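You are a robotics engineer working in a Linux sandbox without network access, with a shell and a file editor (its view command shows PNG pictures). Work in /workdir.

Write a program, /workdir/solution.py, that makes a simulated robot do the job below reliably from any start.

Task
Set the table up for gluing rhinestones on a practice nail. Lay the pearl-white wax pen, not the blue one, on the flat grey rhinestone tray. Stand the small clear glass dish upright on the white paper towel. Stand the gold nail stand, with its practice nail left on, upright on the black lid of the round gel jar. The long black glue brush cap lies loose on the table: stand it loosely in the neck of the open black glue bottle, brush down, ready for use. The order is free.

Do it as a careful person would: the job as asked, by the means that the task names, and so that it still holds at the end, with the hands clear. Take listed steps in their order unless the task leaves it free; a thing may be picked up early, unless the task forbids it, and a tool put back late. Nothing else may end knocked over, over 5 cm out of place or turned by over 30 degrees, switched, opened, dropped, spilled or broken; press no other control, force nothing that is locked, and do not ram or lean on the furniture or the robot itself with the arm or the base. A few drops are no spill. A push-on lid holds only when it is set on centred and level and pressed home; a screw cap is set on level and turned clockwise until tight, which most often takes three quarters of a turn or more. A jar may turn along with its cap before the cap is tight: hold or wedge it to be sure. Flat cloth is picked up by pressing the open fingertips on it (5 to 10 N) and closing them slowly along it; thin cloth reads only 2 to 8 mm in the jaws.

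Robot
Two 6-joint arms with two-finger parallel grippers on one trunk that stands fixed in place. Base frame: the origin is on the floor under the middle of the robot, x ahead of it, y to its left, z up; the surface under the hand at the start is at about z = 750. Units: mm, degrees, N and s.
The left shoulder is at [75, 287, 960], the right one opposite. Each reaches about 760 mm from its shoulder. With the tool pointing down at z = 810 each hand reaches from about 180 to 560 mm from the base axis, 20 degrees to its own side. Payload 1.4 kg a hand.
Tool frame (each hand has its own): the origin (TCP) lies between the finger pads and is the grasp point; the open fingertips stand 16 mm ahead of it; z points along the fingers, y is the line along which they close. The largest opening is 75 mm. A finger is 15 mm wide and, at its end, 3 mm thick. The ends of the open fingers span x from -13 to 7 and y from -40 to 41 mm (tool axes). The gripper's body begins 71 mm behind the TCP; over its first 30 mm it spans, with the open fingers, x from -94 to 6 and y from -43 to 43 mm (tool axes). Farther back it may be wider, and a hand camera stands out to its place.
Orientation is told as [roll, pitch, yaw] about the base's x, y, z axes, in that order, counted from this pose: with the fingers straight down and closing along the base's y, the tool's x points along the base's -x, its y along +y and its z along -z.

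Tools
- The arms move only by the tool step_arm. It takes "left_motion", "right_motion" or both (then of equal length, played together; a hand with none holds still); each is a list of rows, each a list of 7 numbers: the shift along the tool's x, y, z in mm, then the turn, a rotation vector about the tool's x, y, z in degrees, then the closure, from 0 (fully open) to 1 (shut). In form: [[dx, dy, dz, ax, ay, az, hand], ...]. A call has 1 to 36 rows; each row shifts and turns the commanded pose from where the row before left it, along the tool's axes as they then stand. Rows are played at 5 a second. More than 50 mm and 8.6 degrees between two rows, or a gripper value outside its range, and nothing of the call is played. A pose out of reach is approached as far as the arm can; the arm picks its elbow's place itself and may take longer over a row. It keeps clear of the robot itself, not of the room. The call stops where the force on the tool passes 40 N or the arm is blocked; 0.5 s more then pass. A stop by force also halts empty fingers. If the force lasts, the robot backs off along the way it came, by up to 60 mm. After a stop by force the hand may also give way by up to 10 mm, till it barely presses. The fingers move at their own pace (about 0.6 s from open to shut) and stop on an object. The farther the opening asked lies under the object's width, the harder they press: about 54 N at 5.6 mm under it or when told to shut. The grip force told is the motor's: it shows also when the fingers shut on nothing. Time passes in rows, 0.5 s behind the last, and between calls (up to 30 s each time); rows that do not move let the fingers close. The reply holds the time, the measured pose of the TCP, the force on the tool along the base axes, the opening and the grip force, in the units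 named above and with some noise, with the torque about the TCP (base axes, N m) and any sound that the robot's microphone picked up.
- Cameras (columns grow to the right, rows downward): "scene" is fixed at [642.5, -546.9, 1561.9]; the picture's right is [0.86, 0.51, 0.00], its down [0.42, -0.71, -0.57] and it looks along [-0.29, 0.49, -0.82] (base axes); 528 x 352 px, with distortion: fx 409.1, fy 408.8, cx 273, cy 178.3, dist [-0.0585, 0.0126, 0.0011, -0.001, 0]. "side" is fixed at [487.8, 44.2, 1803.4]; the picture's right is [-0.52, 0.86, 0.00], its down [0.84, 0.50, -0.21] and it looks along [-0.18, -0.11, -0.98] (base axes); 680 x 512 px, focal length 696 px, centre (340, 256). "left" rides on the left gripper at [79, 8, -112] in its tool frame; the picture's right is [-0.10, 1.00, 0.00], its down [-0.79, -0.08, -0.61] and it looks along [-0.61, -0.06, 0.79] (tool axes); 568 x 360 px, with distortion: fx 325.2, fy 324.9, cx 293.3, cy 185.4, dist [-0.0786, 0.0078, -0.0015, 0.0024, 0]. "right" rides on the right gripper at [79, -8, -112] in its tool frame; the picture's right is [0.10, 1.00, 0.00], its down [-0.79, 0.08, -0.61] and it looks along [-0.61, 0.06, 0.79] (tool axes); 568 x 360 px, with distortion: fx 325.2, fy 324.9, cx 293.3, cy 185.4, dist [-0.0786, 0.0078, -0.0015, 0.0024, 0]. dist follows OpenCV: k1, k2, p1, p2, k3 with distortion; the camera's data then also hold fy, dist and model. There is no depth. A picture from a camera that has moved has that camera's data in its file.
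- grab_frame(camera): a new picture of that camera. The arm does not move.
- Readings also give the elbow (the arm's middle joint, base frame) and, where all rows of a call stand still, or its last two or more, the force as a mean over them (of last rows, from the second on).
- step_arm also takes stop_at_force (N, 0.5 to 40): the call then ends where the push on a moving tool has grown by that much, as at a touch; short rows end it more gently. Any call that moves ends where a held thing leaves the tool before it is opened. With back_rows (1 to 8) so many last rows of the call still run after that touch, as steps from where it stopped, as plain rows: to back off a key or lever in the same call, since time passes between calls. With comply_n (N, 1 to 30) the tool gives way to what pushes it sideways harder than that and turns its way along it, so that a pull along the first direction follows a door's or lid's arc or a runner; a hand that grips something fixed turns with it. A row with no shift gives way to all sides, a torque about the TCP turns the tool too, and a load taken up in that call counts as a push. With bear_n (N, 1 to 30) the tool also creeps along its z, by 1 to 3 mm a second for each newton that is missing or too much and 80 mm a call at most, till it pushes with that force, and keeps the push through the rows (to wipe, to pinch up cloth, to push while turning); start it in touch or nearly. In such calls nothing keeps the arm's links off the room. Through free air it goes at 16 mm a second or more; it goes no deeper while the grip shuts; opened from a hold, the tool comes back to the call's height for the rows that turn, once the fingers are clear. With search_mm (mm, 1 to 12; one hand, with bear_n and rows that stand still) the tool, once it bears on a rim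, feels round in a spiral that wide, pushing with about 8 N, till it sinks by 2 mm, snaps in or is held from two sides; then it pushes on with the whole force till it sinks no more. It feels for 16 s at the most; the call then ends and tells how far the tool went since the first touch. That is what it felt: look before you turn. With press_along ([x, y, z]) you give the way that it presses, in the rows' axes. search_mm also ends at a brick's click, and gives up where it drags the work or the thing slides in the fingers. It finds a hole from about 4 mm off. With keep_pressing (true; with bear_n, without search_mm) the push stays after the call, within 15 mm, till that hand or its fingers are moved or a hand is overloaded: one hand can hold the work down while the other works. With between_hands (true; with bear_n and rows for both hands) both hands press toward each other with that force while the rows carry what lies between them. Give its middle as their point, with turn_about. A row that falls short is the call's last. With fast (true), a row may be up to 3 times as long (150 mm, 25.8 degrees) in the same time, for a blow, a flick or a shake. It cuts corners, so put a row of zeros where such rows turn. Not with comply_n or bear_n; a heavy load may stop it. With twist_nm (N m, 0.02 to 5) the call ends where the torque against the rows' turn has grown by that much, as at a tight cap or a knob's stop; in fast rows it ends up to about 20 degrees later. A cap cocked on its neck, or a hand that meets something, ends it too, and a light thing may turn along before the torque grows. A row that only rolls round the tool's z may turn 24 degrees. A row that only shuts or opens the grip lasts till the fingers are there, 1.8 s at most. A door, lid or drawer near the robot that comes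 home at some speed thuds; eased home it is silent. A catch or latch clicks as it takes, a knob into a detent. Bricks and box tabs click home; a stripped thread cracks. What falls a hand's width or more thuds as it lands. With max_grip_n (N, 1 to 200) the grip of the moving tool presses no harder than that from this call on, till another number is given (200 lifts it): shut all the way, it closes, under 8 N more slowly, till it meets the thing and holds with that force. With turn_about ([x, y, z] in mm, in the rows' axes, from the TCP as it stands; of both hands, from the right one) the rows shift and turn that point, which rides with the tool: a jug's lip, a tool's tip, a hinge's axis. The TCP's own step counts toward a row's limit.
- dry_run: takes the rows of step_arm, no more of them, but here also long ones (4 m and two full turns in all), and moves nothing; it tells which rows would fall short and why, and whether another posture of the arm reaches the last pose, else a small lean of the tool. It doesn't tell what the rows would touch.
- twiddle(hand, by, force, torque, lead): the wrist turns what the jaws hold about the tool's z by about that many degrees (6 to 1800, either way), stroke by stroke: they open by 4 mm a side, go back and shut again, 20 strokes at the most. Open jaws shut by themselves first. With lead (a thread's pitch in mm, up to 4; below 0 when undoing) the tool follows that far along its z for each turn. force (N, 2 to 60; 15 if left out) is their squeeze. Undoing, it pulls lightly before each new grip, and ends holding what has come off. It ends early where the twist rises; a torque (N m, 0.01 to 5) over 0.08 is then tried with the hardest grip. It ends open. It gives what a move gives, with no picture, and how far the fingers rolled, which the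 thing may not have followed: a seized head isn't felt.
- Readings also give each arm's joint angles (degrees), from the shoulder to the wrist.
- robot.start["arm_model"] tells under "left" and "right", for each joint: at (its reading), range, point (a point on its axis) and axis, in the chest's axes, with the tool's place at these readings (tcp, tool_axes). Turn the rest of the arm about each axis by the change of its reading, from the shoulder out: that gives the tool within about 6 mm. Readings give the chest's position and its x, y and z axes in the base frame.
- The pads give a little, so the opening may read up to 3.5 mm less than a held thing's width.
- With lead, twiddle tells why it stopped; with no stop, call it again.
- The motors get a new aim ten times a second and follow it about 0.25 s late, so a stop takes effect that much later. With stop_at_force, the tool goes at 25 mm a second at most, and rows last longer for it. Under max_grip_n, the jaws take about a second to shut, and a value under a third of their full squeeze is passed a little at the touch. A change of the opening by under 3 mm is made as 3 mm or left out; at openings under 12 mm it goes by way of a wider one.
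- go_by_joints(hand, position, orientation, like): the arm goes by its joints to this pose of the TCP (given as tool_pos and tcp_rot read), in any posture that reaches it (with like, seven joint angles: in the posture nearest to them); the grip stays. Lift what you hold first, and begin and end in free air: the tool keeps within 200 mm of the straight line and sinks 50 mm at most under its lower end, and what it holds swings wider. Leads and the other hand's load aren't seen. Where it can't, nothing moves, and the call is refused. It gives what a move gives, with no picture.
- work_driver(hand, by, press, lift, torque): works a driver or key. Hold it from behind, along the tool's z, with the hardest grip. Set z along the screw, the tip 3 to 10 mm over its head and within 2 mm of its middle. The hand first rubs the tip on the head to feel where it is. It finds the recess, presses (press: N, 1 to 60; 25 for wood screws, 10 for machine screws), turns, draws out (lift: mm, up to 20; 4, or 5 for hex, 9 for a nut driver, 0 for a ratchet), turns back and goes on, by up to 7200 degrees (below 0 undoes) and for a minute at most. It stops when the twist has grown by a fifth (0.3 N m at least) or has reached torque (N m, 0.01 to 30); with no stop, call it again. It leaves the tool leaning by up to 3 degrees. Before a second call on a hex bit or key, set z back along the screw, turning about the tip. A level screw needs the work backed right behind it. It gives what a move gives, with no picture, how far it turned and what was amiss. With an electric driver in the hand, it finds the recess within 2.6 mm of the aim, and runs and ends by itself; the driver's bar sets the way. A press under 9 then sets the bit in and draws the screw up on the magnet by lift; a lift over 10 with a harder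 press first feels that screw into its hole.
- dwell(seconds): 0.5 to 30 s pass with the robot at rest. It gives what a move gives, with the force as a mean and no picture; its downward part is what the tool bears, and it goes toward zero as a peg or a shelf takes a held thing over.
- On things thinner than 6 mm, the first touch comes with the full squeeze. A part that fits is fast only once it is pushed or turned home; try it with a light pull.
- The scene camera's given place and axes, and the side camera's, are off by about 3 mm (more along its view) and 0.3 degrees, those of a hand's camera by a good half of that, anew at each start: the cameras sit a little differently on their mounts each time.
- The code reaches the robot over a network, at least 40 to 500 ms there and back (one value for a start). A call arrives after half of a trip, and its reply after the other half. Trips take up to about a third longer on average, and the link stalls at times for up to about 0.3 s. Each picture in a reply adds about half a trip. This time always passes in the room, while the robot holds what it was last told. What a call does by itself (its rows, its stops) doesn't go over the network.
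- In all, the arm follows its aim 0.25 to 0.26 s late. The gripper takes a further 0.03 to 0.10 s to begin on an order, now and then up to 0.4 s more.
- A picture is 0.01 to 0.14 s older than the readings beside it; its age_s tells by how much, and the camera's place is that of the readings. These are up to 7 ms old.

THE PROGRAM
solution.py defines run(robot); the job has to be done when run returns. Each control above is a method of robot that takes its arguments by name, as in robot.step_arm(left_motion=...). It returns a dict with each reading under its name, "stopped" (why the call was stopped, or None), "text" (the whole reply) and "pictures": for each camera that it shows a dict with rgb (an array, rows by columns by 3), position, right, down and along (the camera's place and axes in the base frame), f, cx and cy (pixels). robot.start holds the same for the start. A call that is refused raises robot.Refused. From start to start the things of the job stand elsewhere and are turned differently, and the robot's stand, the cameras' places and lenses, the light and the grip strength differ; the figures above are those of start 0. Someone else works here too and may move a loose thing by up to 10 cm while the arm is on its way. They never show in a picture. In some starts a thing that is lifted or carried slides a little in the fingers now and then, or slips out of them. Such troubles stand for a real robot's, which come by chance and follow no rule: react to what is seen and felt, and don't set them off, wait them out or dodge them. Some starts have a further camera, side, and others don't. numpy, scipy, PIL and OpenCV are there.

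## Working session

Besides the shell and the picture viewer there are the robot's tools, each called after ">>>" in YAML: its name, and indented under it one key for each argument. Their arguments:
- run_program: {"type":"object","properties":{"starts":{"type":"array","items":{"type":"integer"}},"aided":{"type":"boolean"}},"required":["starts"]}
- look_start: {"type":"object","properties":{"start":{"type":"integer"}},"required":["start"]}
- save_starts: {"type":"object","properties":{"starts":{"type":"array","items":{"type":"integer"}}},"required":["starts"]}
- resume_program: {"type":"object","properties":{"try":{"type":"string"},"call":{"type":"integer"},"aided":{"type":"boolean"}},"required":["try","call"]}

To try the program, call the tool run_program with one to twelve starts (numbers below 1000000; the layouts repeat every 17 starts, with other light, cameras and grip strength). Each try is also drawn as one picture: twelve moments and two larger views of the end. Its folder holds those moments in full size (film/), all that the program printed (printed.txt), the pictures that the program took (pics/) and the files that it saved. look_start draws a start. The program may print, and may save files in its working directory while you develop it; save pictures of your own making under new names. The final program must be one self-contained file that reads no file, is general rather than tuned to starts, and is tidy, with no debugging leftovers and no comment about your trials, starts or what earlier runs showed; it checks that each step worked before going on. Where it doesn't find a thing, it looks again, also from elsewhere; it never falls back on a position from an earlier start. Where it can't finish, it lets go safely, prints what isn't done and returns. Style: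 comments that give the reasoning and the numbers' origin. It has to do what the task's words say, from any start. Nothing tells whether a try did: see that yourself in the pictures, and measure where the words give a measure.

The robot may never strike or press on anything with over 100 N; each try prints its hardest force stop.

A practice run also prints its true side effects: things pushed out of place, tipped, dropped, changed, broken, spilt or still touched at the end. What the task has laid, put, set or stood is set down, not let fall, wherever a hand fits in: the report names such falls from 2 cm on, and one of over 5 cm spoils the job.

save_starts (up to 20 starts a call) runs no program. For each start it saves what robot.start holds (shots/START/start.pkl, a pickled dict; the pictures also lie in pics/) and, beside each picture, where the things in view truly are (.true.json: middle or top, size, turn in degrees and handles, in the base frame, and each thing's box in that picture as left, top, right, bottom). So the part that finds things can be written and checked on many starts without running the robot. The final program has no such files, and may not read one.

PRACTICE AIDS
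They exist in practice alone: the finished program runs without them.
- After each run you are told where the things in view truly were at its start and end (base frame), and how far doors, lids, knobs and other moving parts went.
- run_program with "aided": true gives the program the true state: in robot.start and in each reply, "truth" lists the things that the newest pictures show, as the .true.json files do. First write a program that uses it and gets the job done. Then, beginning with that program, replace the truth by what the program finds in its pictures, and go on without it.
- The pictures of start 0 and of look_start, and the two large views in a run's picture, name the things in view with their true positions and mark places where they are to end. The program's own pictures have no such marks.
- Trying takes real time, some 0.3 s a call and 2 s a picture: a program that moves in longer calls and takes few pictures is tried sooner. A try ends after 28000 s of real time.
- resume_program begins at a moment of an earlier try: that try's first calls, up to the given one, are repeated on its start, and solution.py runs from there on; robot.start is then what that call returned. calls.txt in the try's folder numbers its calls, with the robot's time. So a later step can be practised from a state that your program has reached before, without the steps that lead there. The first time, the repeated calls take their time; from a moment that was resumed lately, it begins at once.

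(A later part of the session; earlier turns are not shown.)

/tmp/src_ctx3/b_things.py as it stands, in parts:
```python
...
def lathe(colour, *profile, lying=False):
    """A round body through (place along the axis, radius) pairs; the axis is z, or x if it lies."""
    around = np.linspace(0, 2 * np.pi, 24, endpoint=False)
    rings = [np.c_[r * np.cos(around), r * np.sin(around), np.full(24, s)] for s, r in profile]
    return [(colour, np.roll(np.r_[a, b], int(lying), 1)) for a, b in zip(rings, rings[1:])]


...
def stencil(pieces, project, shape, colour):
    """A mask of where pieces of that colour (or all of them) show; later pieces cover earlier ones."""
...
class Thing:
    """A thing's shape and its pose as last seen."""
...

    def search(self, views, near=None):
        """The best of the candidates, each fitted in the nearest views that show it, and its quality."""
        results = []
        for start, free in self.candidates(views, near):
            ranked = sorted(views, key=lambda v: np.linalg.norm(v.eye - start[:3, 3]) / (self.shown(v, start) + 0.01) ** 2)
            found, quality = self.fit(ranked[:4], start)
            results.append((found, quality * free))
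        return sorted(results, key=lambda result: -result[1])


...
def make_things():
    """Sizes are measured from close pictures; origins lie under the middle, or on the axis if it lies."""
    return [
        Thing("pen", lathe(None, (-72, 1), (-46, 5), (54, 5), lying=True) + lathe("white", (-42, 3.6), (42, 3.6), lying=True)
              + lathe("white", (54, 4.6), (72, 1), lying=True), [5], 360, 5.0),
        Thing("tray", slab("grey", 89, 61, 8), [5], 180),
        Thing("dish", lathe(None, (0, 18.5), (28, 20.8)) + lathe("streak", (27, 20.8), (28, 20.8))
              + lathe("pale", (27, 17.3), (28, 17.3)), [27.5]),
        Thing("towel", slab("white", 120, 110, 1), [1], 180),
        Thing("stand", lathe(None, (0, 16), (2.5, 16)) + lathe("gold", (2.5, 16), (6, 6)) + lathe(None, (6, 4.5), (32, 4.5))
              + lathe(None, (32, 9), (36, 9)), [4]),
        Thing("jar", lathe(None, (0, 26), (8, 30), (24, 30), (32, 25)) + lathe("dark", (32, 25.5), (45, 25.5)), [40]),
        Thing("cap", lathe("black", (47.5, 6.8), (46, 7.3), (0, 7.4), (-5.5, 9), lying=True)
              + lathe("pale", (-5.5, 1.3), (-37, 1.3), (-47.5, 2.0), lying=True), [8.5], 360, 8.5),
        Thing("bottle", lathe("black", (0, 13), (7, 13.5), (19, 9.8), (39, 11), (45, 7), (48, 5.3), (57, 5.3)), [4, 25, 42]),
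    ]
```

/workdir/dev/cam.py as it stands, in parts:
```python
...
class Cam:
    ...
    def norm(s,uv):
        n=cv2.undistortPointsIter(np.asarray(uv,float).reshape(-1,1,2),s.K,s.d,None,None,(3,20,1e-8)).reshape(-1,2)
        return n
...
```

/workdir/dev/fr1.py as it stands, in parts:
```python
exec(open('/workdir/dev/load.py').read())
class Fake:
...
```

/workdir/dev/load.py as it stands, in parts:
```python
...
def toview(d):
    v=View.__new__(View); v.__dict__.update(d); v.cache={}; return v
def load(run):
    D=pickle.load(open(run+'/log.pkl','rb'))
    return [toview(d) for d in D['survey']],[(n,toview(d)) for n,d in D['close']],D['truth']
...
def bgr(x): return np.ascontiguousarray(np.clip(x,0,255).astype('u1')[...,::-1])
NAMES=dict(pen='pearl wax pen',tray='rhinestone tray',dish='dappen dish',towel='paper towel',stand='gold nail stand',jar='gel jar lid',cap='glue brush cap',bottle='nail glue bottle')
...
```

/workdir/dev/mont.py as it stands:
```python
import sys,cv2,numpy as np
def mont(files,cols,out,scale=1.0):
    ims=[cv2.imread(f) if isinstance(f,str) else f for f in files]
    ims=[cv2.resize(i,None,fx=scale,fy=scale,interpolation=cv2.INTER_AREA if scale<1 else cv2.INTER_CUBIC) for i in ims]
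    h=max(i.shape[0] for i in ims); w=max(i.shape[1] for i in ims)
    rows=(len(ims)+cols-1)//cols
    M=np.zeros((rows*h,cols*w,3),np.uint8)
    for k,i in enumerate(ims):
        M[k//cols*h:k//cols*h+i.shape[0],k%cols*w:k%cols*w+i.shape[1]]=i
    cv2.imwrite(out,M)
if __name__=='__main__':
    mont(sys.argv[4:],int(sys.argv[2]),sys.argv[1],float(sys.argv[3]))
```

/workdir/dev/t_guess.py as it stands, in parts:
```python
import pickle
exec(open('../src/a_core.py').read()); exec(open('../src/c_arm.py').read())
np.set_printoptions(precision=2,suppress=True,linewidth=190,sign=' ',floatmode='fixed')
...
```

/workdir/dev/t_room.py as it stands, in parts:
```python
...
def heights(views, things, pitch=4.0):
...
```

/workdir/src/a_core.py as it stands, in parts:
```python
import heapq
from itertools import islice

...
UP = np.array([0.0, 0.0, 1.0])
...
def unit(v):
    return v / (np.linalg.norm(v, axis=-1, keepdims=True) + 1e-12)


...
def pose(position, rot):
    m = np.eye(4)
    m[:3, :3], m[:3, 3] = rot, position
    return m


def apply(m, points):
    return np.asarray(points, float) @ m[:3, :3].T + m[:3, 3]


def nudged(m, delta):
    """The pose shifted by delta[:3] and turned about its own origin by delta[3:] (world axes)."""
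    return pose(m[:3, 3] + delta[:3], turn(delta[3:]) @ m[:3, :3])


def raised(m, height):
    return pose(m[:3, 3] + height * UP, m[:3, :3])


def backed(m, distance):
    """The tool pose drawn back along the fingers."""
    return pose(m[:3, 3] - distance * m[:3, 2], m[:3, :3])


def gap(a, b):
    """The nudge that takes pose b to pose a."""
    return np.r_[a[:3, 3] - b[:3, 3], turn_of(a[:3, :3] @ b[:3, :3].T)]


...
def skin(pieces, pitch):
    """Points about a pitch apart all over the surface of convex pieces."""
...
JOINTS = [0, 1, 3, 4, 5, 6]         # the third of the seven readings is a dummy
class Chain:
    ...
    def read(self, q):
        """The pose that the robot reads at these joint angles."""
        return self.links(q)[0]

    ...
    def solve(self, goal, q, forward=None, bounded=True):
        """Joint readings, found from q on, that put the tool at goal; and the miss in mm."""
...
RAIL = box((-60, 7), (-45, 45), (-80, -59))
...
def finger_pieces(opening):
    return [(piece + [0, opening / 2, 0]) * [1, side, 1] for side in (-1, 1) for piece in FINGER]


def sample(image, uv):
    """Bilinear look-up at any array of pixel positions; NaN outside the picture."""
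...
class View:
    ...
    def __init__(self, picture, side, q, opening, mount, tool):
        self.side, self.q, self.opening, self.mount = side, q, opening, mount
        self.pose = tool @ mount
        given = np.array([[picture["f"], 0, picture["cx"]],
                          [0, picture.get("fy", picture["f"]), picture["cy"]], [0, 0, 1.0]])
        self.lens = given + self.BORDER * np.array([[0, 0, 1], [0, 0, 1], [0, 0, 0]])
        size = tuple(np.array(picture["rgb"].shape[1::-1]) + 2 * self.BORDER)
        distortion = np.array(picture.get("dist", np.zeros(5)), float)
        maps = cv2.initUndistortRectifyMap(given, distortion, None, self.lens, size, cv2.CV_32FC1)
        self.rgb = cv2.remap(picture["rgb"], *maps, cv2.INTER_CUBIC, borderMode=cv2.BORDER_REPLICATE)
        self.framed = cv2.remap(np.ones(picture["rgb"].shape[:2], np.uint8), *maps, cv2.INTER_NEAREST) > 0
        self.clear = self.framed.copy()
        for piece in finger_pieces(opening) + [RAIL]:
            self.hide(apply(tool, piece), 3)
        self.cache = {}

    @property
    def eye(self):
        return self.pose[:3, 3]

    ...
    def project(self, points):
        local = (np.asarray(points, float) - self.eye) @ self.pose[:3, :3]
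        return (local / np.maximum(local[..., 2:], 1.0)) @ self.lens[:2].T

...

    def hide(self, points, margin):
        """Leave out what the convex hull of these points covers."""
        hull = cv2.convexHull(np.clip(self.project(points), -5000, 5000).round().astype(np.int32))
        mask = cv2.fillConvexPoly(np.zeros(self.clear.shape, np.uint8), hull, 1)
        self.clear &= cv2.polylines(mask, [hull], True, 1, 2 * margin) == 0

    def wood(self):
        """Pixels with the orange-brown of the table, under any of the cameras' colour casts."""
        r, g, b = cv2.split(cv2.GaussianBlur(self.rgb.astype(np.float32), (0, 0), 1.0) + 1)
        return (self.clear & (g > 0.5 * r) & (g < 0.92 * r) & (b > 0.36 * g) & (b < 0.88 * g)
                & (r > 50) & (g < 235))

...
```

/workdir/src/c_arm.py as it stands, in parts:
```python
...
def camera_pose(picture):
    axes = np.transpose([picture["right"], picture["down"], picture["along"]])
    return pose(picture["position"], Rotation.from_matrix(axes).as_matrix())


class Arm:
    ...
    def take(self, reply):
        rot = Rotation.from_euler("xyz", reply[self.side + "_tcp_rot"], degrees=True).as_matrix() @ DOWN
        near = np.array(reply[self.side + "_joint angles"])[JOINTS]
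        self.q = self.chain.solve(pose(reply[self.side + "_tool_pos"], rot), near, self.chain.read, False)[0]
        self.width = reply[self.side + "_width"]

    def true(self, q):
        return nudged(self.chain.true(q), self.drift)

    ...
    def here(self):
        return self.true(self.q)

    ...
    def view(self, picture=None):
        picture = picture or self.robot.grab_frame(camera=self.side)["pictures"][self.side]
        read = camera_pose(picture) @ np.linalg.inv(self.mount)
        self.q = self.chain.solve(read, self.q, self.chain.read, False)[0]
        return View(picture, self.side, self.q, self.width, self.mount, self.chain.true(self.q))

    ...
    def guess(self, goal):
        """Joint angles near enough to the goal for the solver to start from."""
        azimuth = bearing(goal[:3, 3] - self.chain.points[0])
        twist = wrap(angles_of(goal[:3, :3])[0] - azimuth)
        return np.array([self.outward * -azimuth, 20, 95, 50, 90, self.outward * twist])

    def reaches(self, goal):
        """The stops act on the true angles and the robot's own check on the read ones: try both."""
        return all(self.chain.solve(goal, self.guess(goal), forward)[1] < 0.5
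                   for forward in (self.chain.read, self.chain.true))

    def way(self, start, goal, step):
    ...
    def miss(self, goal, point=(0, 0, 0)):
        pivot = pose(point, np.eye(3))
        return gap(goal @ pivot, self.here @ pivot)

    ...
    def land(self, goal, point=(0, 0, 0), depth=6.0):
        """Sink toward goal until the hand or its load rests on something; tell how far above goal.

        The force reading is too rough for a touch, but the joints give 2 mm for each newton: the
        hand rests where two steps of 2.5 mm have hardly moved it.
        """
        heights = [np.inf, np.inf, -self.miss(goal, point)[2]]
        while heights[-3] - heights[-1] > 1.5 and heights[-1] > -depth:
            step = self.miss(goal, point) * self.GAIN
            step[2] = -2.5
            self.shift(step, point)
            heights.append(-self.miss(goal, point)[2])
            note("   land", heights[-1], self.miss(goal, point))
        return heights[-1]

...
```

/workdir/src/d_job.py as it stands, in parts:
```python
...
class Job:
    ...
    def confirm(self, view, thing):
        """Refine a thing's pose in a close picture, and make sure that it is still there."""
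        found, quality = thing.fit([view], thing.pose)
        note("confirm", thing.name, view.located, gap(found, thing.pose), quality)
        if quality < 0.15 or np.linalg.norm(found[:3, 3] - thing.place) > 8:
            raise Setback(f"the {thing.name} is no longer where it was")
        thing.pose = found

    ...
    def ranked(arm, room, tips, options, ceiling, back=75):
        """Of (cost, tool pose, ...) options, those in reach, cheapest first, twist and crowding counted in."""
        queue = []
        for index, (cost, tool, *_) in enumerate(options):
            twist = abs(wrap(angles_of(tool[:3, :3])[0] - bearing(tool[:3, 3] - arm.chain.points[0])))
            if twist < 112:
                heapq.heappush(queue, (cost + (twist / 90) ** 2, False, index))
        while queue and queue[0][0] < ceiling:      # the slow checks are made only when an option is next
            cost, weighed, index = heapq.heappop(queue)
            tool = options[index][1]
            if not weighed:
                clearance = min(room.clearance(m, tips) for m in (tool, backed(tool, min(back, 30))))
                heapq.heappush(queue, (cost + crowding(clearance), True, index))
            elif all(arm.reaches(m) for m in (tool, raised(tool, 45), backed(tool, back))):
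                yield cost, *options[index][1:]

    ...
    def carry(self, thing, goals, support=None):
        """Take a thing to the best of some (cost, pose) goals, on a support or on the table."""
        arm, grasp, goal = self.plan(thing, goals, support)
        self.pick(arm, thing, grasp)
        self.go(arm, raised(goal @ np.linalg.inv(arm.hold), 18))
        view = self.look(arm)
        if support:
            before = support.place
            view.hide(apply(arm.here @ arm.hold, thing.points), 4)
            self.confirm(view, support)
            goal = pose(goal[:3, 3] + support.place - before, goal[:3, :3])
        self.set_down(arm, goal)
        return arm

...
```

```bash
cd /workdir && cat > dev/fr3.py <<'EOF'
exec(open('/workdir/dev/fr1.py').read().split("if __name__")[0])
run=sys.argv[1]; side=sys.argv[2]
D=pickle.load(open(f'runs/{run}/log.pkl','rb')); a=Arm(Fake(D['start']),side)
S={d['call']:d for d in D['snaps'] if d['side']==side}
for i,(n,kw,r) in enumerate(D['log']):
    if n=='step_arm':
        a.take(r); last=a.q.copy(); rep=np.array(r[side+'_joint angles'])[JOINTS]
    elif i+1 in S:
        print(i,'q',last,'q-reported',last-rep,'picture q - q',S[i+1]['q']-last,gap(a.chain.read(S[i+1]['q']),a.chain.read(last)),list(r.keys())[:3])
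EOF
python dev/fr3.py 011_start22 right;python dev/fr3.py 011_start22 left; cat runs/011_start22/pics/$(ls runs/011_start22/pics | grep json | tail -3 | head -1)
```

```text
104 q [ 23.58  66.80  46.01  70.31  60.14  84.45] q-reported [-0.02 -0.00  0.01  0.01  0.04  0.05] picture q - q [ 0.01  0.39 -0.82  0.57  0.06  0.01] [ 0.49  0.14  0.14 -0.11  0.11 -0.00] ['stopped', 'text', 'taken']
107 q [ 26.52  68.50  52.04  61.47  60.04  87.72] q-reported [ 0.02 -0.10  0.14 -0.13  0.04  0.02] picture q - q [-0.02  0.45 -1.03  0.77  0.07 -0.02] [ 0.85  0.11  0.38 -0.14  0.14  0.01] ['stopped', 'text', 'taken']
115 q [ 27.84  70.36  53.01  57.77  59.50  89.63] q-reported [-0.06  0.06  0.01 -0.03 -0.00 -0.07] picture q - q [ 0.03  0.41 -1.00  0.71  0.14  0.06] [ 0.93  0.47  0.40 -0.20  0.07 -0.02] ['stopped', 'text', 'taken']
120 q [ 27.88  70.24  52.18  58.41  59.50  89.75] q-reported [-0.02 -0.06  0.18 -0.09 -0.00  0.05] picture q - q [-0.01  0.40 -0.97  0.77  0.02 -0.05] [ 0.70  0.18  0.60 -0.10  0.14  0.03] ['stopped', 'text', 'taken']
131 q [ 41.30  11.53 138.77 -31.29  86.12   1.07] q-reported [-0.00 -0.07  0.07  0.01 -0.08 -0.03] picture q - q [-0.03  0.14  0.17 -0.30 -0.09  0.04] [-0.34 -0.22 -1.09  0.05  0.07  0.03] ['stopped', 'text', 'taken']
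139 q [ 41.45  11.68 138.76 -31.42  86.50   0.95] q-reported [ 0.05 -0.02 -0.04 -0.02 -0.00  0.05] picture q - q [-0.10  0.14  0.21 -0.35 -0.20  0.04] [-0.32 -0.42 -1.14  0.10  0.09  0.06] ['stopped', 'text', 'taken']
146 q [ 41.39  11.79 138.78 -31.43  86.46   0.88] q-reported [-0.01 -0.01 -0.02 -0.03 -0.04 -0.02] picture q - q [-0.16  0.04  0.27 -0.33 -0.24  0.12] [-0.30 -0.80 -0.83  0.18  0.13 -0.00] ['stopped', 'text', 'taken']
50 q [ 33.50  59.94  44.03  67.72  97.77  33.31] q-reported [-0.00  0.14 -0.17  0.02 -0.03  0.01] picture q - q [ 0.01 -0.19  0.42 -0.17  0.02  0.08] [-0.57  0.34 -0.24  0.04  0.03  0.07] ['stopped', 'text', 'taken']
53 q [ 33.22  62.58  49.61  59.53  97.80  33.53] q-reported [ 0.02  0.08 -0.09  0.13  0.00  0.03] picture q - q [ 0.01 -0.16  0.38 -0.20  0.00  0.07] [-0.52  0.24 -0.31  0.00  0.02  0.07] ['stopped', 'text', 'taken']
63 q [ 32.83  65.91  50.19  55.16  97.68  33.20] q-reported [ 0.03 -0.09  0.09 -0.14 -0.02 -0.00] picture q - q [ 0.05  0.05 -0.01  0.06  0.07  0.14] [-0.47 -0.09 -0.43  0.09  0.05  0.09] ['stopped', 'text', 'taken']
72 q [ 36.37  56.24  64.07  50.83  89.77 -21.79] q-reported [-0.03 -0.06 -0.03  0.03  0.07  0.01] picture q - q [ 0.15  0.04  0.04 -0.14  0.00 -0.05] [-0.45 -1.13 -0.53 -0.03 -0.05 -0.20] ['stopped', 'text', 'taken']
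87 q [ 36.72  58.24  65.31  48.08  89.89 -21.67] q-reported [ 0.02  0.04 -0.09 -0.02  0.09  0.03] picture q - q [-0.02 -0.03  0.04 -0.07 -0.01 -0.01] [ 0.22 -0.01  0.08 -0.05 -0.05  0.01] ['stopped', 'text', 'taken']
90 q [ 36.19  50.81  62.29  59.08  89.84 -22.02] q-reported [-0.01  0.01 -0.11  0.08  0.04  0.08] picture q - q [-0.06 -0.08  0.18 -0.21  0.02 -0.07] [ 0.49  0.39 -0.18 -0.05 -0.10 -0.00] ['stopped', 'text', 'taken']
92 q [ 36.17  50.71  62.42  58.95  89.80 -22.04] q-reported [-0.03  0.01  0.02 -0.05 -0.00  0.06] picture q - q [-0.05  0.01  0.01 -0.07  0.06 -0.06] [ 0.54  0.37 -0.13  0.02 -0.07  0.00] ['stopped', 'text', 'taken']
137 q [ 29.81  10.64 126.80  10.16  65.93 -35.64] q-reported [ 0.01  0.04 -0.00 -0.04  0.03 -0.04] picture q - q [-0.08  0.06  0.07 -0.29  0.07  0.04] [ 0.86  0.29 -0.34 -0.04 -0.14  0.15] ['stopped', 'text', 'taken']
144 q [ 55.71  -5.38 140.63   5.94 109.42  22.35] q-reported [ 0.01  0.02  0.03 -0.06 -0.08 -0.05] picture q - q [ 0.05  0.01  0.06 -0.00  0.21  0.13] [-0.02  0.41 -0.28  0.07 -0.06  0.17] ['stopped', 'text', 'taken']
{"position": [286.5, -105.0, 864.5], "right": [-0.7291, 0.6832, -0.0406], "down": [-0.1319, -0.0821, 0.9879], "along": [0.6716, 0.7256, 0.1501], "f": 325.2, "cx": 293.3, "cy": 185.4, "fy": 324.9, "dist": [-0.0786, 0.0078, -0.0015, 0.0024, 0], "model": "radial", "age_s": 0.024}
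```

```bash
cd /workdir && cat > dev/fr4.py <<'EOF'
exec(open('/workdir/dev/fr1.py').read().split("if __name__")[0])
A=[];B=[];C=[]
for run in sorted(glob.glob('runs/01[01]_*')):
    D=pickle.load(open(f'{run}/log.pkl','rb'))
    for side in ('left','right'):
        a=Arm(Fake(D['start']),side); a.chain.error=D['errors'][side]; last=None
        for d in D['snaps']:
            if d['side']!=side or not d['located']: continue
            r=D['log'][d['call']-2][2]; a.take(r)
            tool=d['pose']@np.linalg.inv(d['mount'])
            cur=(tool,gap(tool,a.chain.true(d['q'])),gap(tool,a.chain.true(a.q)),gap(a.chain.read(d['q']),a.chain.read(a.q)))
            if last and np.linalg.norm(gap(tool,last[0])*[1,1,1,3,3,3])<90: A.append(cur[1]-last[1]);B.append(cur[2]-last[2]);C.append(cur[3]-last[3])
            last=cur
for X in (A,B,C): X=np.array(X); print(len(X),np.sqrt((X**2).mean(0)),np.median(abs(X),0))
print(D['log'][50][2].keys(), D['log'][50][2]['text'])
EOF
python dev/fr4.py
```

```text
80 [ 0.59  0.89  0.57  0.06  0.10  0.12] [ 0.24  0.48  0.21  0.04  0.04  0.05]
80 [ 0.59  0.85  0.61  0.08  0.11  0.13] [ 0.24  0.46  0.26  0.06  0.05  0.06]
80 [ 0.21  0.24  0.25  0.04  0.05  0.05] [ 0.11  0.12  0.17  0.03  0.03  0.04]
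dict_keys(['stopped', 'text', 'taken', 'truth']) taken
```

```bash
cd /workdir && python - <<'EOF'
s=open('src/a_core.py').read()
s=s.replace("import heapq\n","import copy\nimport heapq\n",1)
s=s.replace('''        self.framed = cv2.remap(np.ones(picture["rgb"].shape[:2], np.uint8), *maps, cv2.INTER_NEAREST) > 0
        self.clear = self.framed.copy()
        for piece in finger_pieces(opening) + [RAIL]:
            self.hide(apply(tool, piece), 3)
        self.cache = {}
''','''        self.clear = cv2.remap(np.ones(picture["rgb"].shape[:2], np.uint8), *maps, cv2.INTER_NEAREST) > 0
        self.clear = self.without(tool, finger_pieces(opening) + [RAIL]).clear
        self.cache = {}
''')
a=s.index('    def hide(self, points, margin):'); b=s.index('    def wood(self):')
s=s[:a]+'''    def without(self, at, pieces, margin=3):
        """A copy that leaves out what these convex pieces cover at that pose, and a margin in pixels."""
        view, mask = copy.copy(self), np.zeros(self.clear.shape, np.uint8)
        for piece in pieces:
            hull = cv2.convexHull(np.clip(self.project(apply(at, piece)), -5000, 5000).round().astype(np.int32))
            cv2.polylines(cv2.fillConvexPoly(mask, hull, 1), [hull], True, 1, 2 * margin)
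        view.clear, view.cache = self.clear & (mask == 0), {}
        return view

'''+s[b:]
open('src/a_core.py','w').write(s)

s=open('src/c_arm.py').read()
s=s.replace('''        read = camera_pose(picture) @ np.linalg.inv(self.mount)
        self.q = self.chain.solve(read, self.q, self.chain.read, False)[0]
''','')
s=s.replace('''        heights = [np.inf, np.inf, -self.miss(goal, point)[2]]
        while heights[-3] - heights[-1] > 1.5''','''        heights = [np.inf] * 3 + [-self.miss(goal, point)[2]]
        while heights[-4] - heights[-1] > 1.5''').replace("where two steps","where three steps")
s=s.replace('''    def reaches(self, goal):
        """The stops act on the true angles and the robot's own check on the read ones: try both."""
        return all(self.chain.solve(goal, self.guess(goal), forward)[1] < 0.5
                   for forward in (self.chain.read, self.chain.true))
''','''    def reaches(self, goal, elbow=0):
        """The stops act on the true angles and the robot's own check on the read ones: try both."""
        solutions = (self.chain.solve(goal, self.guess(goal), forward) for forward in (self.chain.read, self.chain.true))
        return all(miss < 0.5 and q[2] > elbow for q, miss in solutions)
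''')
open('src/c_arm.py','w').write(s)

s=open('src/b_things.py').read()
s=s.replace('''    def search(self, views, near=None):''','''    def edges(self, view, at, freedom):
        """For points all round the outline: how much of an edge the picture shows at each step of a
        quarter pixel across it, and by how many steps each of the nudges moves the point."""
        fine, points = 4, apply(at, self.skin)
        shown = view.project(points)
        low = shown.min(0) - 8
        shape = (fine * (np.ptp(shown, axis=0) + 16)).astype(int)[::-1]
        body, black = (stencil(self.pieces, lambda p: (view.project(apply(at, p)) - low) * fine, shape, colour)
                       for colour in ("all", "black"))
        contour = max(cv2.findContours(body, cv2.RETR_EXTERNAL, cv2.CHAIN_APPROX_NONE)[0], key=len)[:, 0]
        outward = unit((np.roll(contour, -6, 0) - np.roll(contour, 6, 0))[::fine] @ [[0, 1], [-1, 0]])
        contour = contour[::fine]
        pixels = low + contour / fine
        image = np.where(view.clear[..., None], view.rgb, np.nan).astype(np.float32)
        across = sample(image, pixels[:, None] + outward[:, None] * np.arange(-163, 164)[:, None] / fine)
        rise = across[:, 6:] - across[:, :-6]
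        # Black is darker than anything behind it; the pale stem may be lighter or darker.
        edge = np.where(black[contour[:, 1], contour[:, 0], None], np.maximum(rise.mean(2), 0), abs(rise).mean(2))
        seen, edge = np.isfinite(edge[:, 160]), np.nan_to_num(edge)
        edge /= cv2.dilate(edge, np.ones((1, 21))) + 12     # a clear edge counts about 1, the grain little
        anchors = self.skin[cKDTree(shown).query(pixels)[1]]
        moves = [view.project(apply(nudged(at, 0.1 * nudge), anchors)) - view.project(apply(at, anchors)) for nudge in freedom]
        return edge, 10 * fine * (np.array(moves) * outward).sum(2).T, seen

    def align(self, sightings, freedom):
        """The nudge that best lays the outline on the pictures' edges, and the share of it that it finds.

        Each sighting is a view and the pose that the thing should have in it. The rows of freedom
        are likely sizes of the nudge. Unlike fit, this doesn't rely on wood behind the thing.
        """
        edge, moves, seen = map(np.concatenate, zip(*(self.edges(view, at, freedom) for view, at in sightings)))
        random, rows = np.random.default_rng(0), np.arange(len(edge))
        mean, spread = np.zeros(len(freedom)), np.eye(len(freedom))
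        for _ in range(20):         # draw many nudges, and close in on the best of them
            tries = random.multivariate_normal(mean, spread, 1500)
            found = edge[rows, np.clip(tries @ moves.T + 160.5, 0, 320).astype(int)]
            best = np.argsort(2 * (tries ** 2).sum(1) - found.sum(1))[:50]
            mean, spread = tries[best].mean(0), 1.5 * np.cov(tries[best].T)
        return mean @ freedom, found[best[0]].sum() / (seen.sum() + 10)

    def search(self, views, near=None):''')
open('src/b_things.py','w').write(s)
s=open('src/d_job.py').read()
s=s.replace('''            view.hide(apply(arm.here @ arm.hold, thing.points), 4)
            self.confirm(view, support)''','''            self.confirm(view.without(arm.here @ arm.hold, [thing.points], 4), support)''')
s=s.replace('''            elif all(arm.reaches(m) for m in (tool, raised(tool, 45), backed(tool, back))):''','''            # With the elbow nearly straight, the joints' friction makes fine motions erratic.
            elif arm.reaches(tool, elbow=55) and arm.reaches(raised(tool, 45)) and arm.reaches(backed(tool, back)):''')
open('src/d_job.py','w').write(s)
EOF
cat > dev/t_al.py <<'EOF'
exec(open('/workdir/dev/load.py').read())
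TH={t.name:t for t in make_things()}; cap,bottle=TH['cap'],TH['bottle']
ims=[]
def draw(v,items,neck,label):
    sc=v.lens[0,0]/np.linalg.norm(neck-v.eye); zoom=4.2/sc; lo=v.project(neck)-np.array([125,230])/zoom
    im=cv2.warpAffine(v.rgb,np.array([[zoom,0,-lo[0]*zoom],[0,zoom,-lo[1]*zoom]]),(250,600),flags=cv2.INTER_CUBIC)[...,::-1].copy()
    im=(255*(im/255.)**0.75).astype('u1')
    for t,at in items:
        m=stencil(t.pieces,lambda p:(v.project(apply(at,p))-lo)*zoom,im.shape[:2],'all')
        for c in cv2.findContours(m,cv2.RETR_LIST,cv2.CHAIN_APPROX_NONE)[0]: im[c[::2,0,1],c[::2,0,0]]=(0,255,0)
    cv2.putText(im,label,(4,14),0,0.5,(0,255,255)); return im
for run in sys.argv[1].split(','):
    D=pickle.load(open(f'runs/{run}/log.pkl','rb')); S=[]; R=[]
    for i in map(int,sys.argv[2:]):
        d=D['snaps'][i]; v=toview(d); B=d['poses']['bottle']
        side,(here,w,_,hold)=[(s,a) for s,a in d['arms'].items() if a[2]][0]
        if side!=v.side: v=v.without(here,finger_pieces(w)+[RAIL],2)
        t0=time.time()
        off,q=bottle.align([(v.without(here@hold,[p for c,p in cap.pieces if c=='black'],2),B)],2.5*np.c_[v.pose[:3,:2].T,np.zeros((2,3))])
        at=nudged(here@hold,off); S.append((v.without(nudged(B,off),[p for _,p in bottle.pieces],2),at)); R.append(nudged(B,off))
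        print(run,i,'bottle',off[:3],round(q,2),round(time.time()-t0,2))
    Z=np.zeros(3); a=here[:3,1]; f=np.cross(a,UP)
    F=np.array([np.r_[2*a,Z],np.r_[2.5*f,Z],np.r_[3*UP,Z],np.r_[Z,2*a],np.r_[Z,0.5*f]])
    for sub in ([0,1,2],[0,1],[0,2],[1,2]):
        t0=time.time(); n,q=cap.align([S[k] for k in sub],F)
        tip=apply(nudged(here@hold,n),[-47.5,0,0])-B[:3,3]
        print('   ',sub,n,round(q,2),'tip',tip,round(time.time()-t0,2))
        if len(sub)==3: n3=n; print('    centre-bottle',(here@hold)[:3,3]+n[:3]-B[:3,3],'true',np.array(d['truth'][NAMES['cap']]['centre'])-d['truth'][NAMES['bottle']]['centre']+[0,0,28.5],d['truth'][NAMES['cap']].get('tilt'))
    for (v,at),b in zip(S,R): ims.append(draw(v,[(cap,nudged(at,n3)),(bottle,b)],B[:3,3]+[0,0,80],run[-3:]))
mont(ims,6,'v/a.png')
EOF
python dev/t_al.py 011_start17,011_start18,011_start22,011_start28 11 12 14
```

```text
011_start17 11 bottle [-0.15  0.73 -2.21] 0.51 0.19
011_start17 12 bottle [-0.06 -0.13  0.59] 0.48 0.09
011_start17 14 bottle [ 0.13  0.02  0.30] 0.54 0.07
    [0, 1, 2] [ 0.79 -2.11 -0.53 -0.38 -0.02  0.00] 0.57 tip [-0.00 -2.58 60.39] 0.43
    centre-bottle [  0.16  -2.13 107.89] true [  0.00  -2.00 111.50] 0
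    [0, 1] [ 0.78 -2.10  0.93 -0.29 -0.02  0.00] 0.58 tip [-0.02 -2.50 61.85] 0.32
    [0, 2] [ 0.79 -2.08  1.06 -0.32  0.01  0.00] 0.55 tip [-0.03 -2.51 61.98] 0.34
    [1, 2] [ 0.69 -1.95 -0.68 -0.10  0.13  0.00] 0.63 tip [-0.24 -2.19 60.24] 0.27
011_start18 11 bottle [ 0.75  0.02 -3.86] 0.33 0.17
011_start18 12 bottle [ 0.08  0.16  0.76] 0.54 0.1
011_start18 14 bottle [ 0.06  0.11  0.51] 0.54 0.09
    [0, 1, 2] [-0.35 -1.58  1.43 -0.00 -0.51  0.00] 0.65 tip [-0.62 -1.02 63.80] 0.53
    centre-bottle [ -0.70  -1.17 111.30] true [   0.00    0.00  113.50] 0
    [0, 1] [-0.03 -2.00  1.49  0.29 -0.11 -0.00] 0.69 tip [-0.63 -1.20 63.86] 0.4
    [0, 2] [-0.57 -1.44  1.46  0.29 -0.18 -0.00] 0.69 tip [-1.12 -0.64 63.83] 0.37
    [1, 2] [ 0.32 -0.91 -0.00  0.27  0.09 -0.00] 0.71 tip [-0.45 -0.13 62.37] 0.28
011_start22 11 bottle [-0.23 -0.19  2.36] 0.29 0.17
011_start22 12 bottle [-0.09 -0.15  0.63] 0.48 0.09
011_start22 14 bottle [ 0.04 -0.14  0.51] 0.52 0.08
    [0, 1, 2] [ 1.80 -0.03  1.01  1.38  0.26 -0.00] 0.59 tip [  3.07   0.68  63.38] 0.45
    centre-bottle [  3.12  -0.37 110.87] true [  3.00  -1.00 113.50] 1
    [0, 1] [ 1.96  0.27  1.28  1.12  0.36 -0.00] 0.62 tip [  3.14   0.78  63.64] 0.31
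    [0, 2] [ 1.54 -0.23  0.56  1.42  0.17 -0.00] 0.6 tip [  2.89   0.52  62.92] 0.29
    [1, 2] [ 2.22 -0.59  1.03  0.79  0.02 -0.00] 0.6 tip [ 3.70 -0.36 63.39] 0.25
011_start28 11 bottle [ 0.19  0.25 -2.12] 0.43 0.19
011_start28 12 bottle [-0.29 -0.10  0.52] 0.47 0.08
011_start28 14 bottle [-0.04 -0.10  0.31] 0.47 0.08
    [0, 1, 2] [ 0.19 -1.46 -1.13  0.08 -0.25  0.00] 0.67 tip [ 0.45 -0.78 61.42] 0.5
    centre-bottle [  0.42  -0.81 108.92] true [  1.00  -1.00 110.50] 0
    [0, 1] [ 0.40 -1.38 -0.77  0.03 -0.20  0.00] 0.69 tip [ 0.61 -0.74 61.78] 0.35
    [0, 2] [-0.02 -1.53 -1.13  0.10 -0.31  0.00] 0.69 tip [ 0.29 -0.83 61.42] 0.35
    [1, 2] [ 0.43 -1.98 -2.48  0.20 -0.25  0.00] 0.64 tip [ 0.69 -1.20 60.07] 0.27
```

View /workdir/v/a.png

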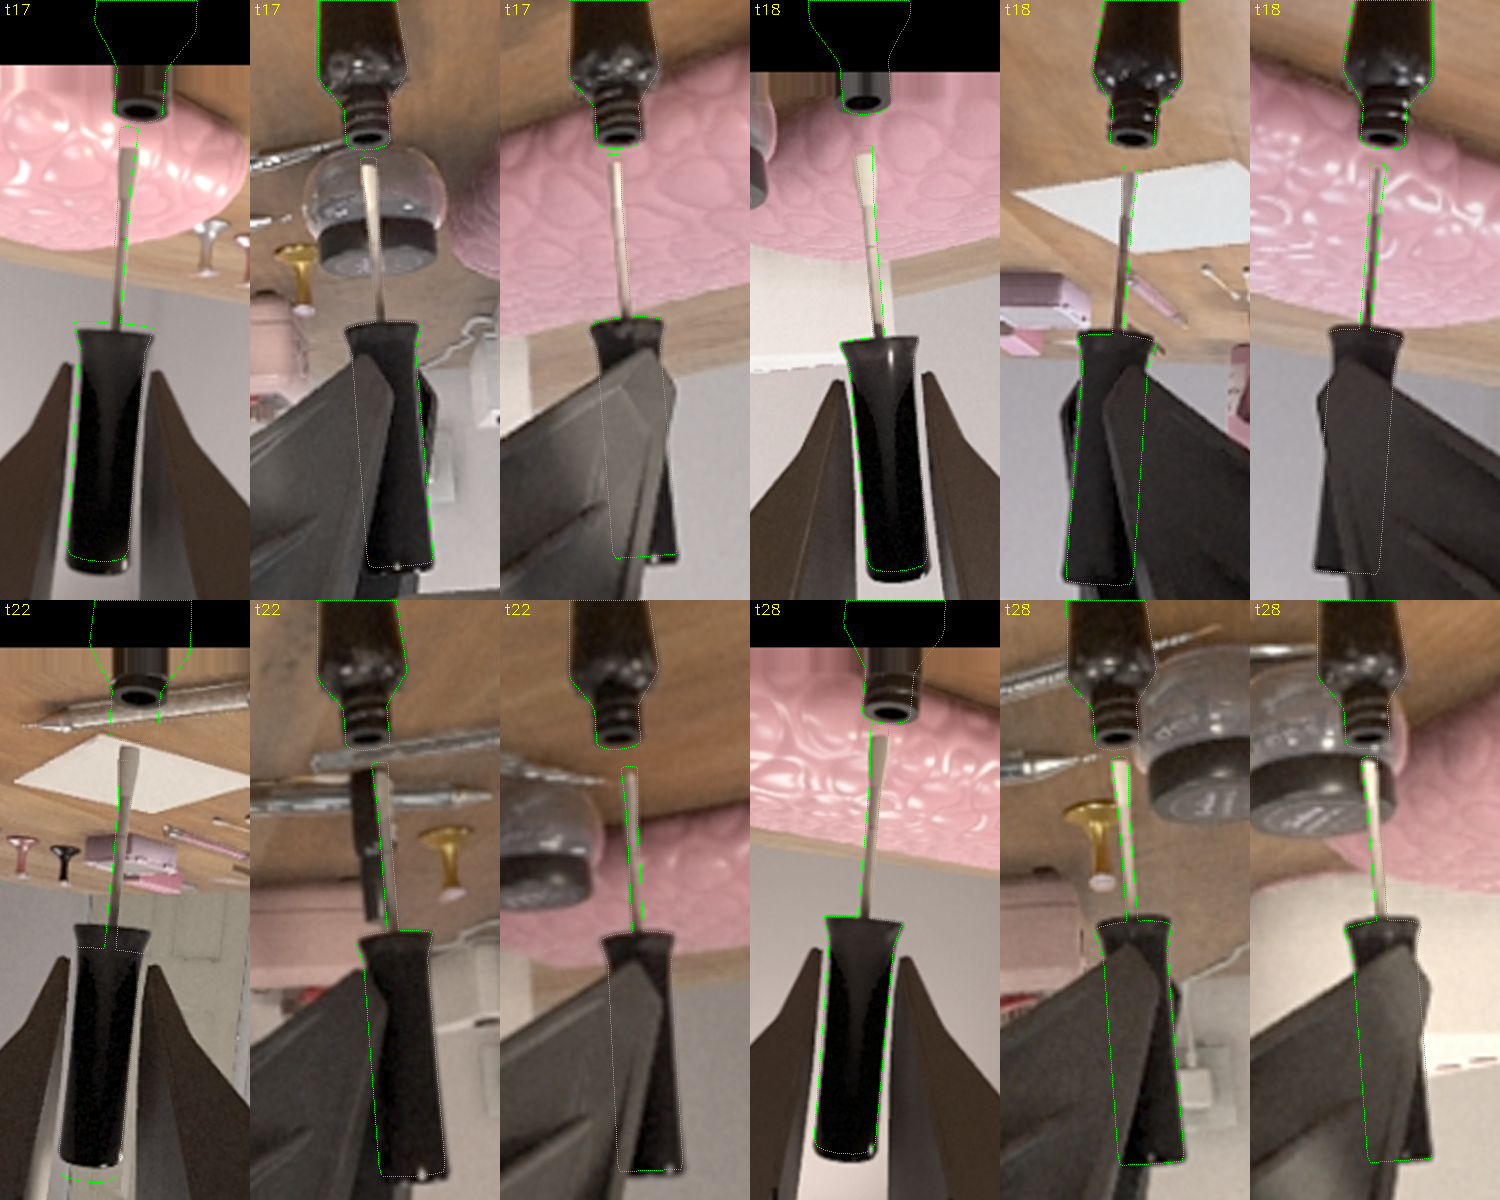

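```bash
cd /workdir && cat > dev/t_prof.py <<'EOF'
exec(open('/workdir/dev/load.py').read())
TH={t.name:t for t in make_things()}; cap,bottle=TH['cap'],TH['bottle']
def rect(v,at,axis,lo,hi):
    a=at[:3,axis]; o=at[:3,3]; n=unit(np.cross(a,o-v.eye))
    s=np.arange(hi,lo,-0.1); r=np.arange(-15,15,0.1)
    return np.nan_to_num(sample(v.rgb.astype('f4'),v.project(o+s[:,None,None]*a+r[None,:,None]*n)),nan=128)
def model(v,at,t,axis,lo,hi,im):
    a=at[:3,axis]; o=at[:3,3]; n=unit(np.cross(a,o-v.eye)); N=np.cross(a,n)
    def pr(p):
        P=apply(at,p); d=P-v.eye; Q=v.eye+d*(((o-v.eye)@N)/(d@N))[:,None]-o
        return np.c_[(Q@n+15)*10,(hi-Q@a)*10]
    m=stencil(t.pieces,pr,im.shape[:2],'all')
    for c in cv2.findContours(m,cv2.RETR_LIST,cv2.CHAIN_APPROX_NONE)[0]: im[c[::3,0,1],c[::3,0,0]]=(0,255,0)
    for s in range(-50,70,5):
        if lo<s<hi: y=int((hi-s)*10); im[y,:8]=(0,255,255); cv2.putText(im,str(s),(9,y+4),0,0.35,(0,255,255))
    return im
B_=[];C_=[];H_=[]
for run in sys.argv[1].split(','):
    D=pickle.load(open(f'runs/{run}/log.pkl','rb'))
    for i in map(int,sys.argv[2:]):
        d=D['snaps'][i]; v=toview(d); B=d['poses']['bottle']
        side,(here,w,_,hold)=[(s,a) for s,a in d['arms'].items() if a[2]][0]
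        F=2.5*np.c_[v.pose[:3,:2].T,np.zeros((2,3))]
        if side!=v.side:
            v=v.without(here,finger_pieces(w)+[RAIL],2)
            off,q=bottle.align([(v,B)],F); B=nudged(B,off); B_.append(rect(v,B,2,-15,70)); lb=(v,B)
        n,q=cap.align([(v,here@hold)],np.r_[F,[np.r_[0,0,0,v.pose[:3,2]]]]); at=nudged(here@hold,n)
        if side==v.side: H_.append(rect(v,at,0,-55,55)); lh=(v,at)
        else: C_.append(rect(v,at,0,-55,55)); lc=(v,at)
g=lambda L:bgr(255*(np.median(L,0)/255)**0.7)
pad=lambda im:np.pad(im,((0,1100-len(im)),(0,0),(0,0)))
mont([pad(model(*lb,bottle,2,-15,70,g(B_))),model(*lc,cap,0,-55,55,g(C_)),model(*lh,cap,0,-55,55,g(H_))],3,'v/a.png')
EOF
python dev/t_prof.py 011_start17,011_start18,011_start22,011_start28 11 12 14
```

```text
(no output)
```

View /workdir/v/a.png

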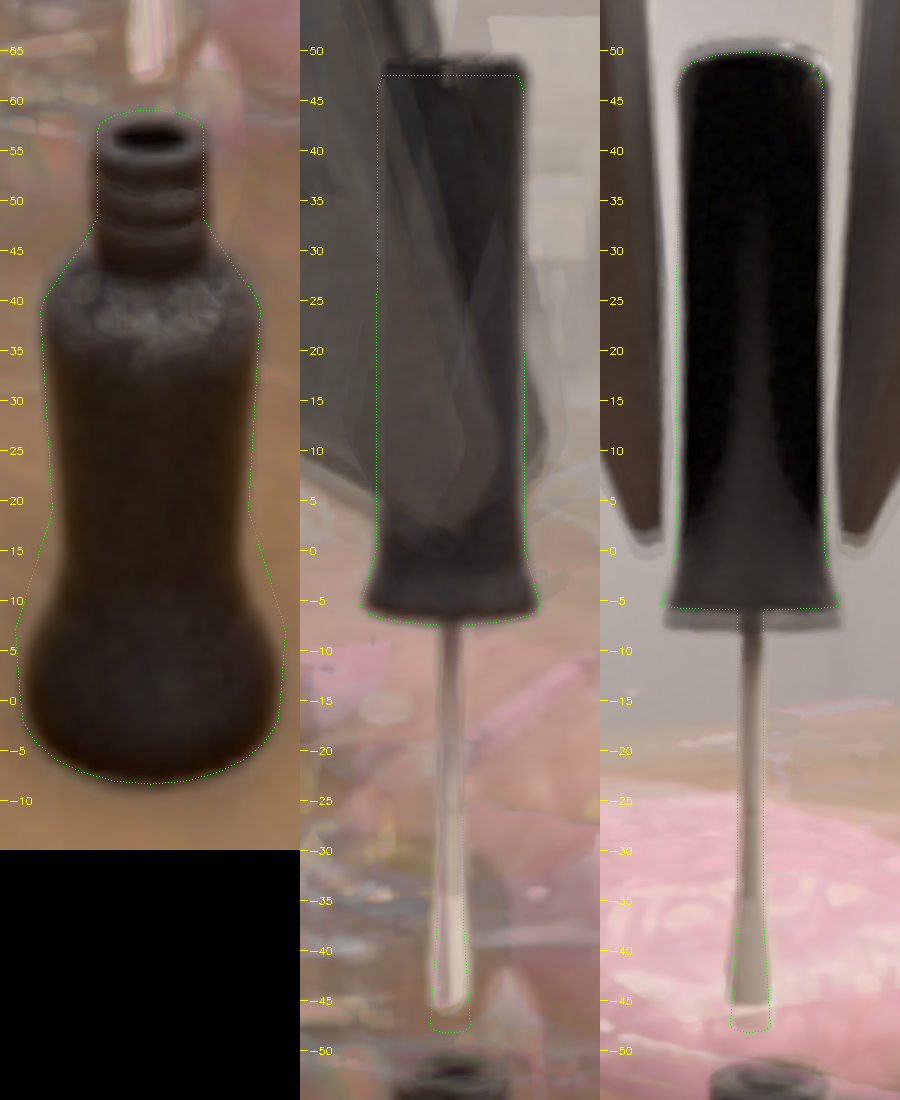

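```bash
cd /workdir && python - <<'EOF'
s=open('src/b_things.py').read()
s=s.replace('''        Thing("cap", lathe("black", (47.5, 6.8), (46, 7.3), (0, 7.4), (-5.5, 9), lying=True)
              + lathe("pale", (-5.5, 1.3), (-37, 1.3), (-47.5, 2.0), lying=True), [8.5], 360, 8.5),
        Thing("bottle", lathe("black", (0, 13), (7, 13.5), (19, 9.8), (39, 11), (45, 7), (48, 5.3), (57, 5.3)), [4, 25, 42]),''',
'''        Thing("cap", lathe("black", (47.5, 6.8), (46, 7.4), (0, 7.2), (-3.5, 7.7), (-7.2, 9), lying=True)
              + lathe("pale", (-7.2, 1.2), (-37, 1.2), (-47.5, 1.9), lying=True), [8.5], 360, 8.5),
        Thing("bottle", lathe("black", (0, 12.4), (5, 12.7), (15, 9), (38, 10.8), (43, 9), (45, 5.8), (56.2, 5.8)), [4, 25, 42]),''')
a=s.index("        rise = across[:, 6:]"); b=s.index("        anchors = ")
s=s[:a]+'''        rise = across[:, 6:] - across[:, :-6]
        # A black part is darker than what is behind it; the pale stem may be lighter or darker.
        black = black[contour[:, 1], contour[:, 0], None] > 0
        edge = np.where(black, np.maximum(rise.mean(2), 0), abs(rise).mean(2))
        edge /= cv2.dilate(np.nan_to_num(edge), np.ones((1, 21))) + 12      # a clear edge now counts about 1
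        edge /= 1 + black * (across[:, :-6].mean(2) / (0.8 * np.nanmedian(image))) ** 4
        seen, edge = np.isfinite(edge[:, 160]), np.nan_to_num(edge - 0.15)  # grain and noise give 0.15
'''+s[b:]
open('src/b_things.py','w').write(s)
EOF
python dev/t_al.py 011_start17,011_start18,011_start22,011_start28 11 12 14; cp v/a.png v/b.png;  python dev/t_prof.py 011_start17,011_start18,011_start22,011_start28 11 12 14
```

```text
011_start17 11 bottle [-0.39  0.97 -1.71] 0.47 0.2
011_start17 12 bottle [-0.11  0.01 -0.02] 0.5 0.11
011_start17 14 bottle [ 0.24  0.21  0.02] 0.54 0.09
    [0, 1, 2] [ 0.69 -2.43  2.05 -0.21 -0.14 -0.00] 0.43 tip [-0.01 -2.76 62.97] 0.59
    centre-bottle [  0.06  -2.44 110.47] true [  0.00  -2.00 111.50] 0
    [0, 1] [ 0.81 -2.33  2.18 -0.25 -0.09  0.00] 0.45 tip [ 0.06 -2.69 63.10] 0.4
    [0, 2] [ 1.13 -2.11  2.16  0.33 -1.00 -0.00] 0.41 tip [ 1.13 -1.99 63.09] 0.38
    [1, 2] [ 0.69 -2.31  1.71  0.01 -0.14 -0.00] 0.45 tip [-0.02 -2.45 62.63] 0.26
011_start18 11 bottle [-0.00 -0.55 -3.24] 0.22 0.2
011_start18 12 bottle [-0.03  0.09  0.35] 0.56 0.1
011_start18 14 bottle [-0.08  0.23  0.26] 0.55 0.08
    [0, 1, 2] [ 0.25 -0.89  2.65  0.00 -0.36  0.00] 0.52 tip [-0.15 -0.33 65.02] 0.54
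    centre-bottle [ -0.10  -0.48 112.52] true [   0.00    0.00  113.50] 0
    [0, 1] [ 0.18 -0.82  2.71 -0.10 -0.46  0.00] 0.53 tip [-0.13 -0.34 65.08] 0.39
    [0, 2] [ 0.29 -0.94  2.65 -0.10 -0.44  0.00] 0.52 tip [-0.04 -0.46 65.02] 0.37
    [1, 2] [ 0.37 -0.84  2.14 -0.08 -0.02  0.00] 0.54 tip [-0.31 -0.34 64.52] 0.29
011_start22 11 bottle [-0.25  0.99 -4.69] 0.25 0.19
011_start22 12 bottle [-0.05 -0.06  0.25] 0.47 0.1
011_start22 14 bottle [ 0.01 -0.10  0.31] 0.49 0.07
    [0, 1, 2] [ 2.13 -0.45  4.61  1.44  0.05 -0.00] 0.37 tip [  3.57   0.32  66.98] 0.53
    centre-bottle [  3.44  -0.79 114.46] true [  3.00  -1.00 113.50] 1
    [0, 1] [ 2.10 -0.50  4.63  1.29  0.16 -0.00] 0.38 tip [  3.45   0.14  66.99] 0.4
    [0, 2] [ 2.05 -0.57  4.69  1.50  0.09 -0.00] 0.37 tip [  3.46   0.24  67.06] 0.37
    [1, 2] [ 2.21 -0.76  2.92  0.81 -0.11 -0.00] 0.4 tip [ 3.78 -0.52 65.28] 0.3
011_start28 11 bottle [-0.14  1.02 -1.57] 0.37 0.2
011_start28 12 bottle [-0.12  0.01 -0.03] 0.48 0.1
011_start28 14 bottle [-0.00 -0.00  0.00] 0.51 0.09
    [0, 1, 2] [ 0.25 -2.23 -0.04 -0.07 -0.32  0.00] 0.54 tip [ 0.57 -1.67 62.51] 0.52
    centre-bottle [  0.49  -1.58 110.01] true [  1.00  -1.00 110.50] 0
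    [0, 1] [ 0.26 -2.22  0.07 -0.08 -0.30  0.00] 0.54 tip [ 0.56 -1.67 62.62] 0.4
    [0, 2] [ 0.33 -2.19  0.06 -0.01 -0.49  0.00] 0.52 tip [ 0.79 -1.58 62.61] 0.37
    [1, 2] [ 0.15 -1.94 -0.20  0.01 -0.42  0.00] 0.58 tip [ 0.55 -1.32 62.35] 0.25
```

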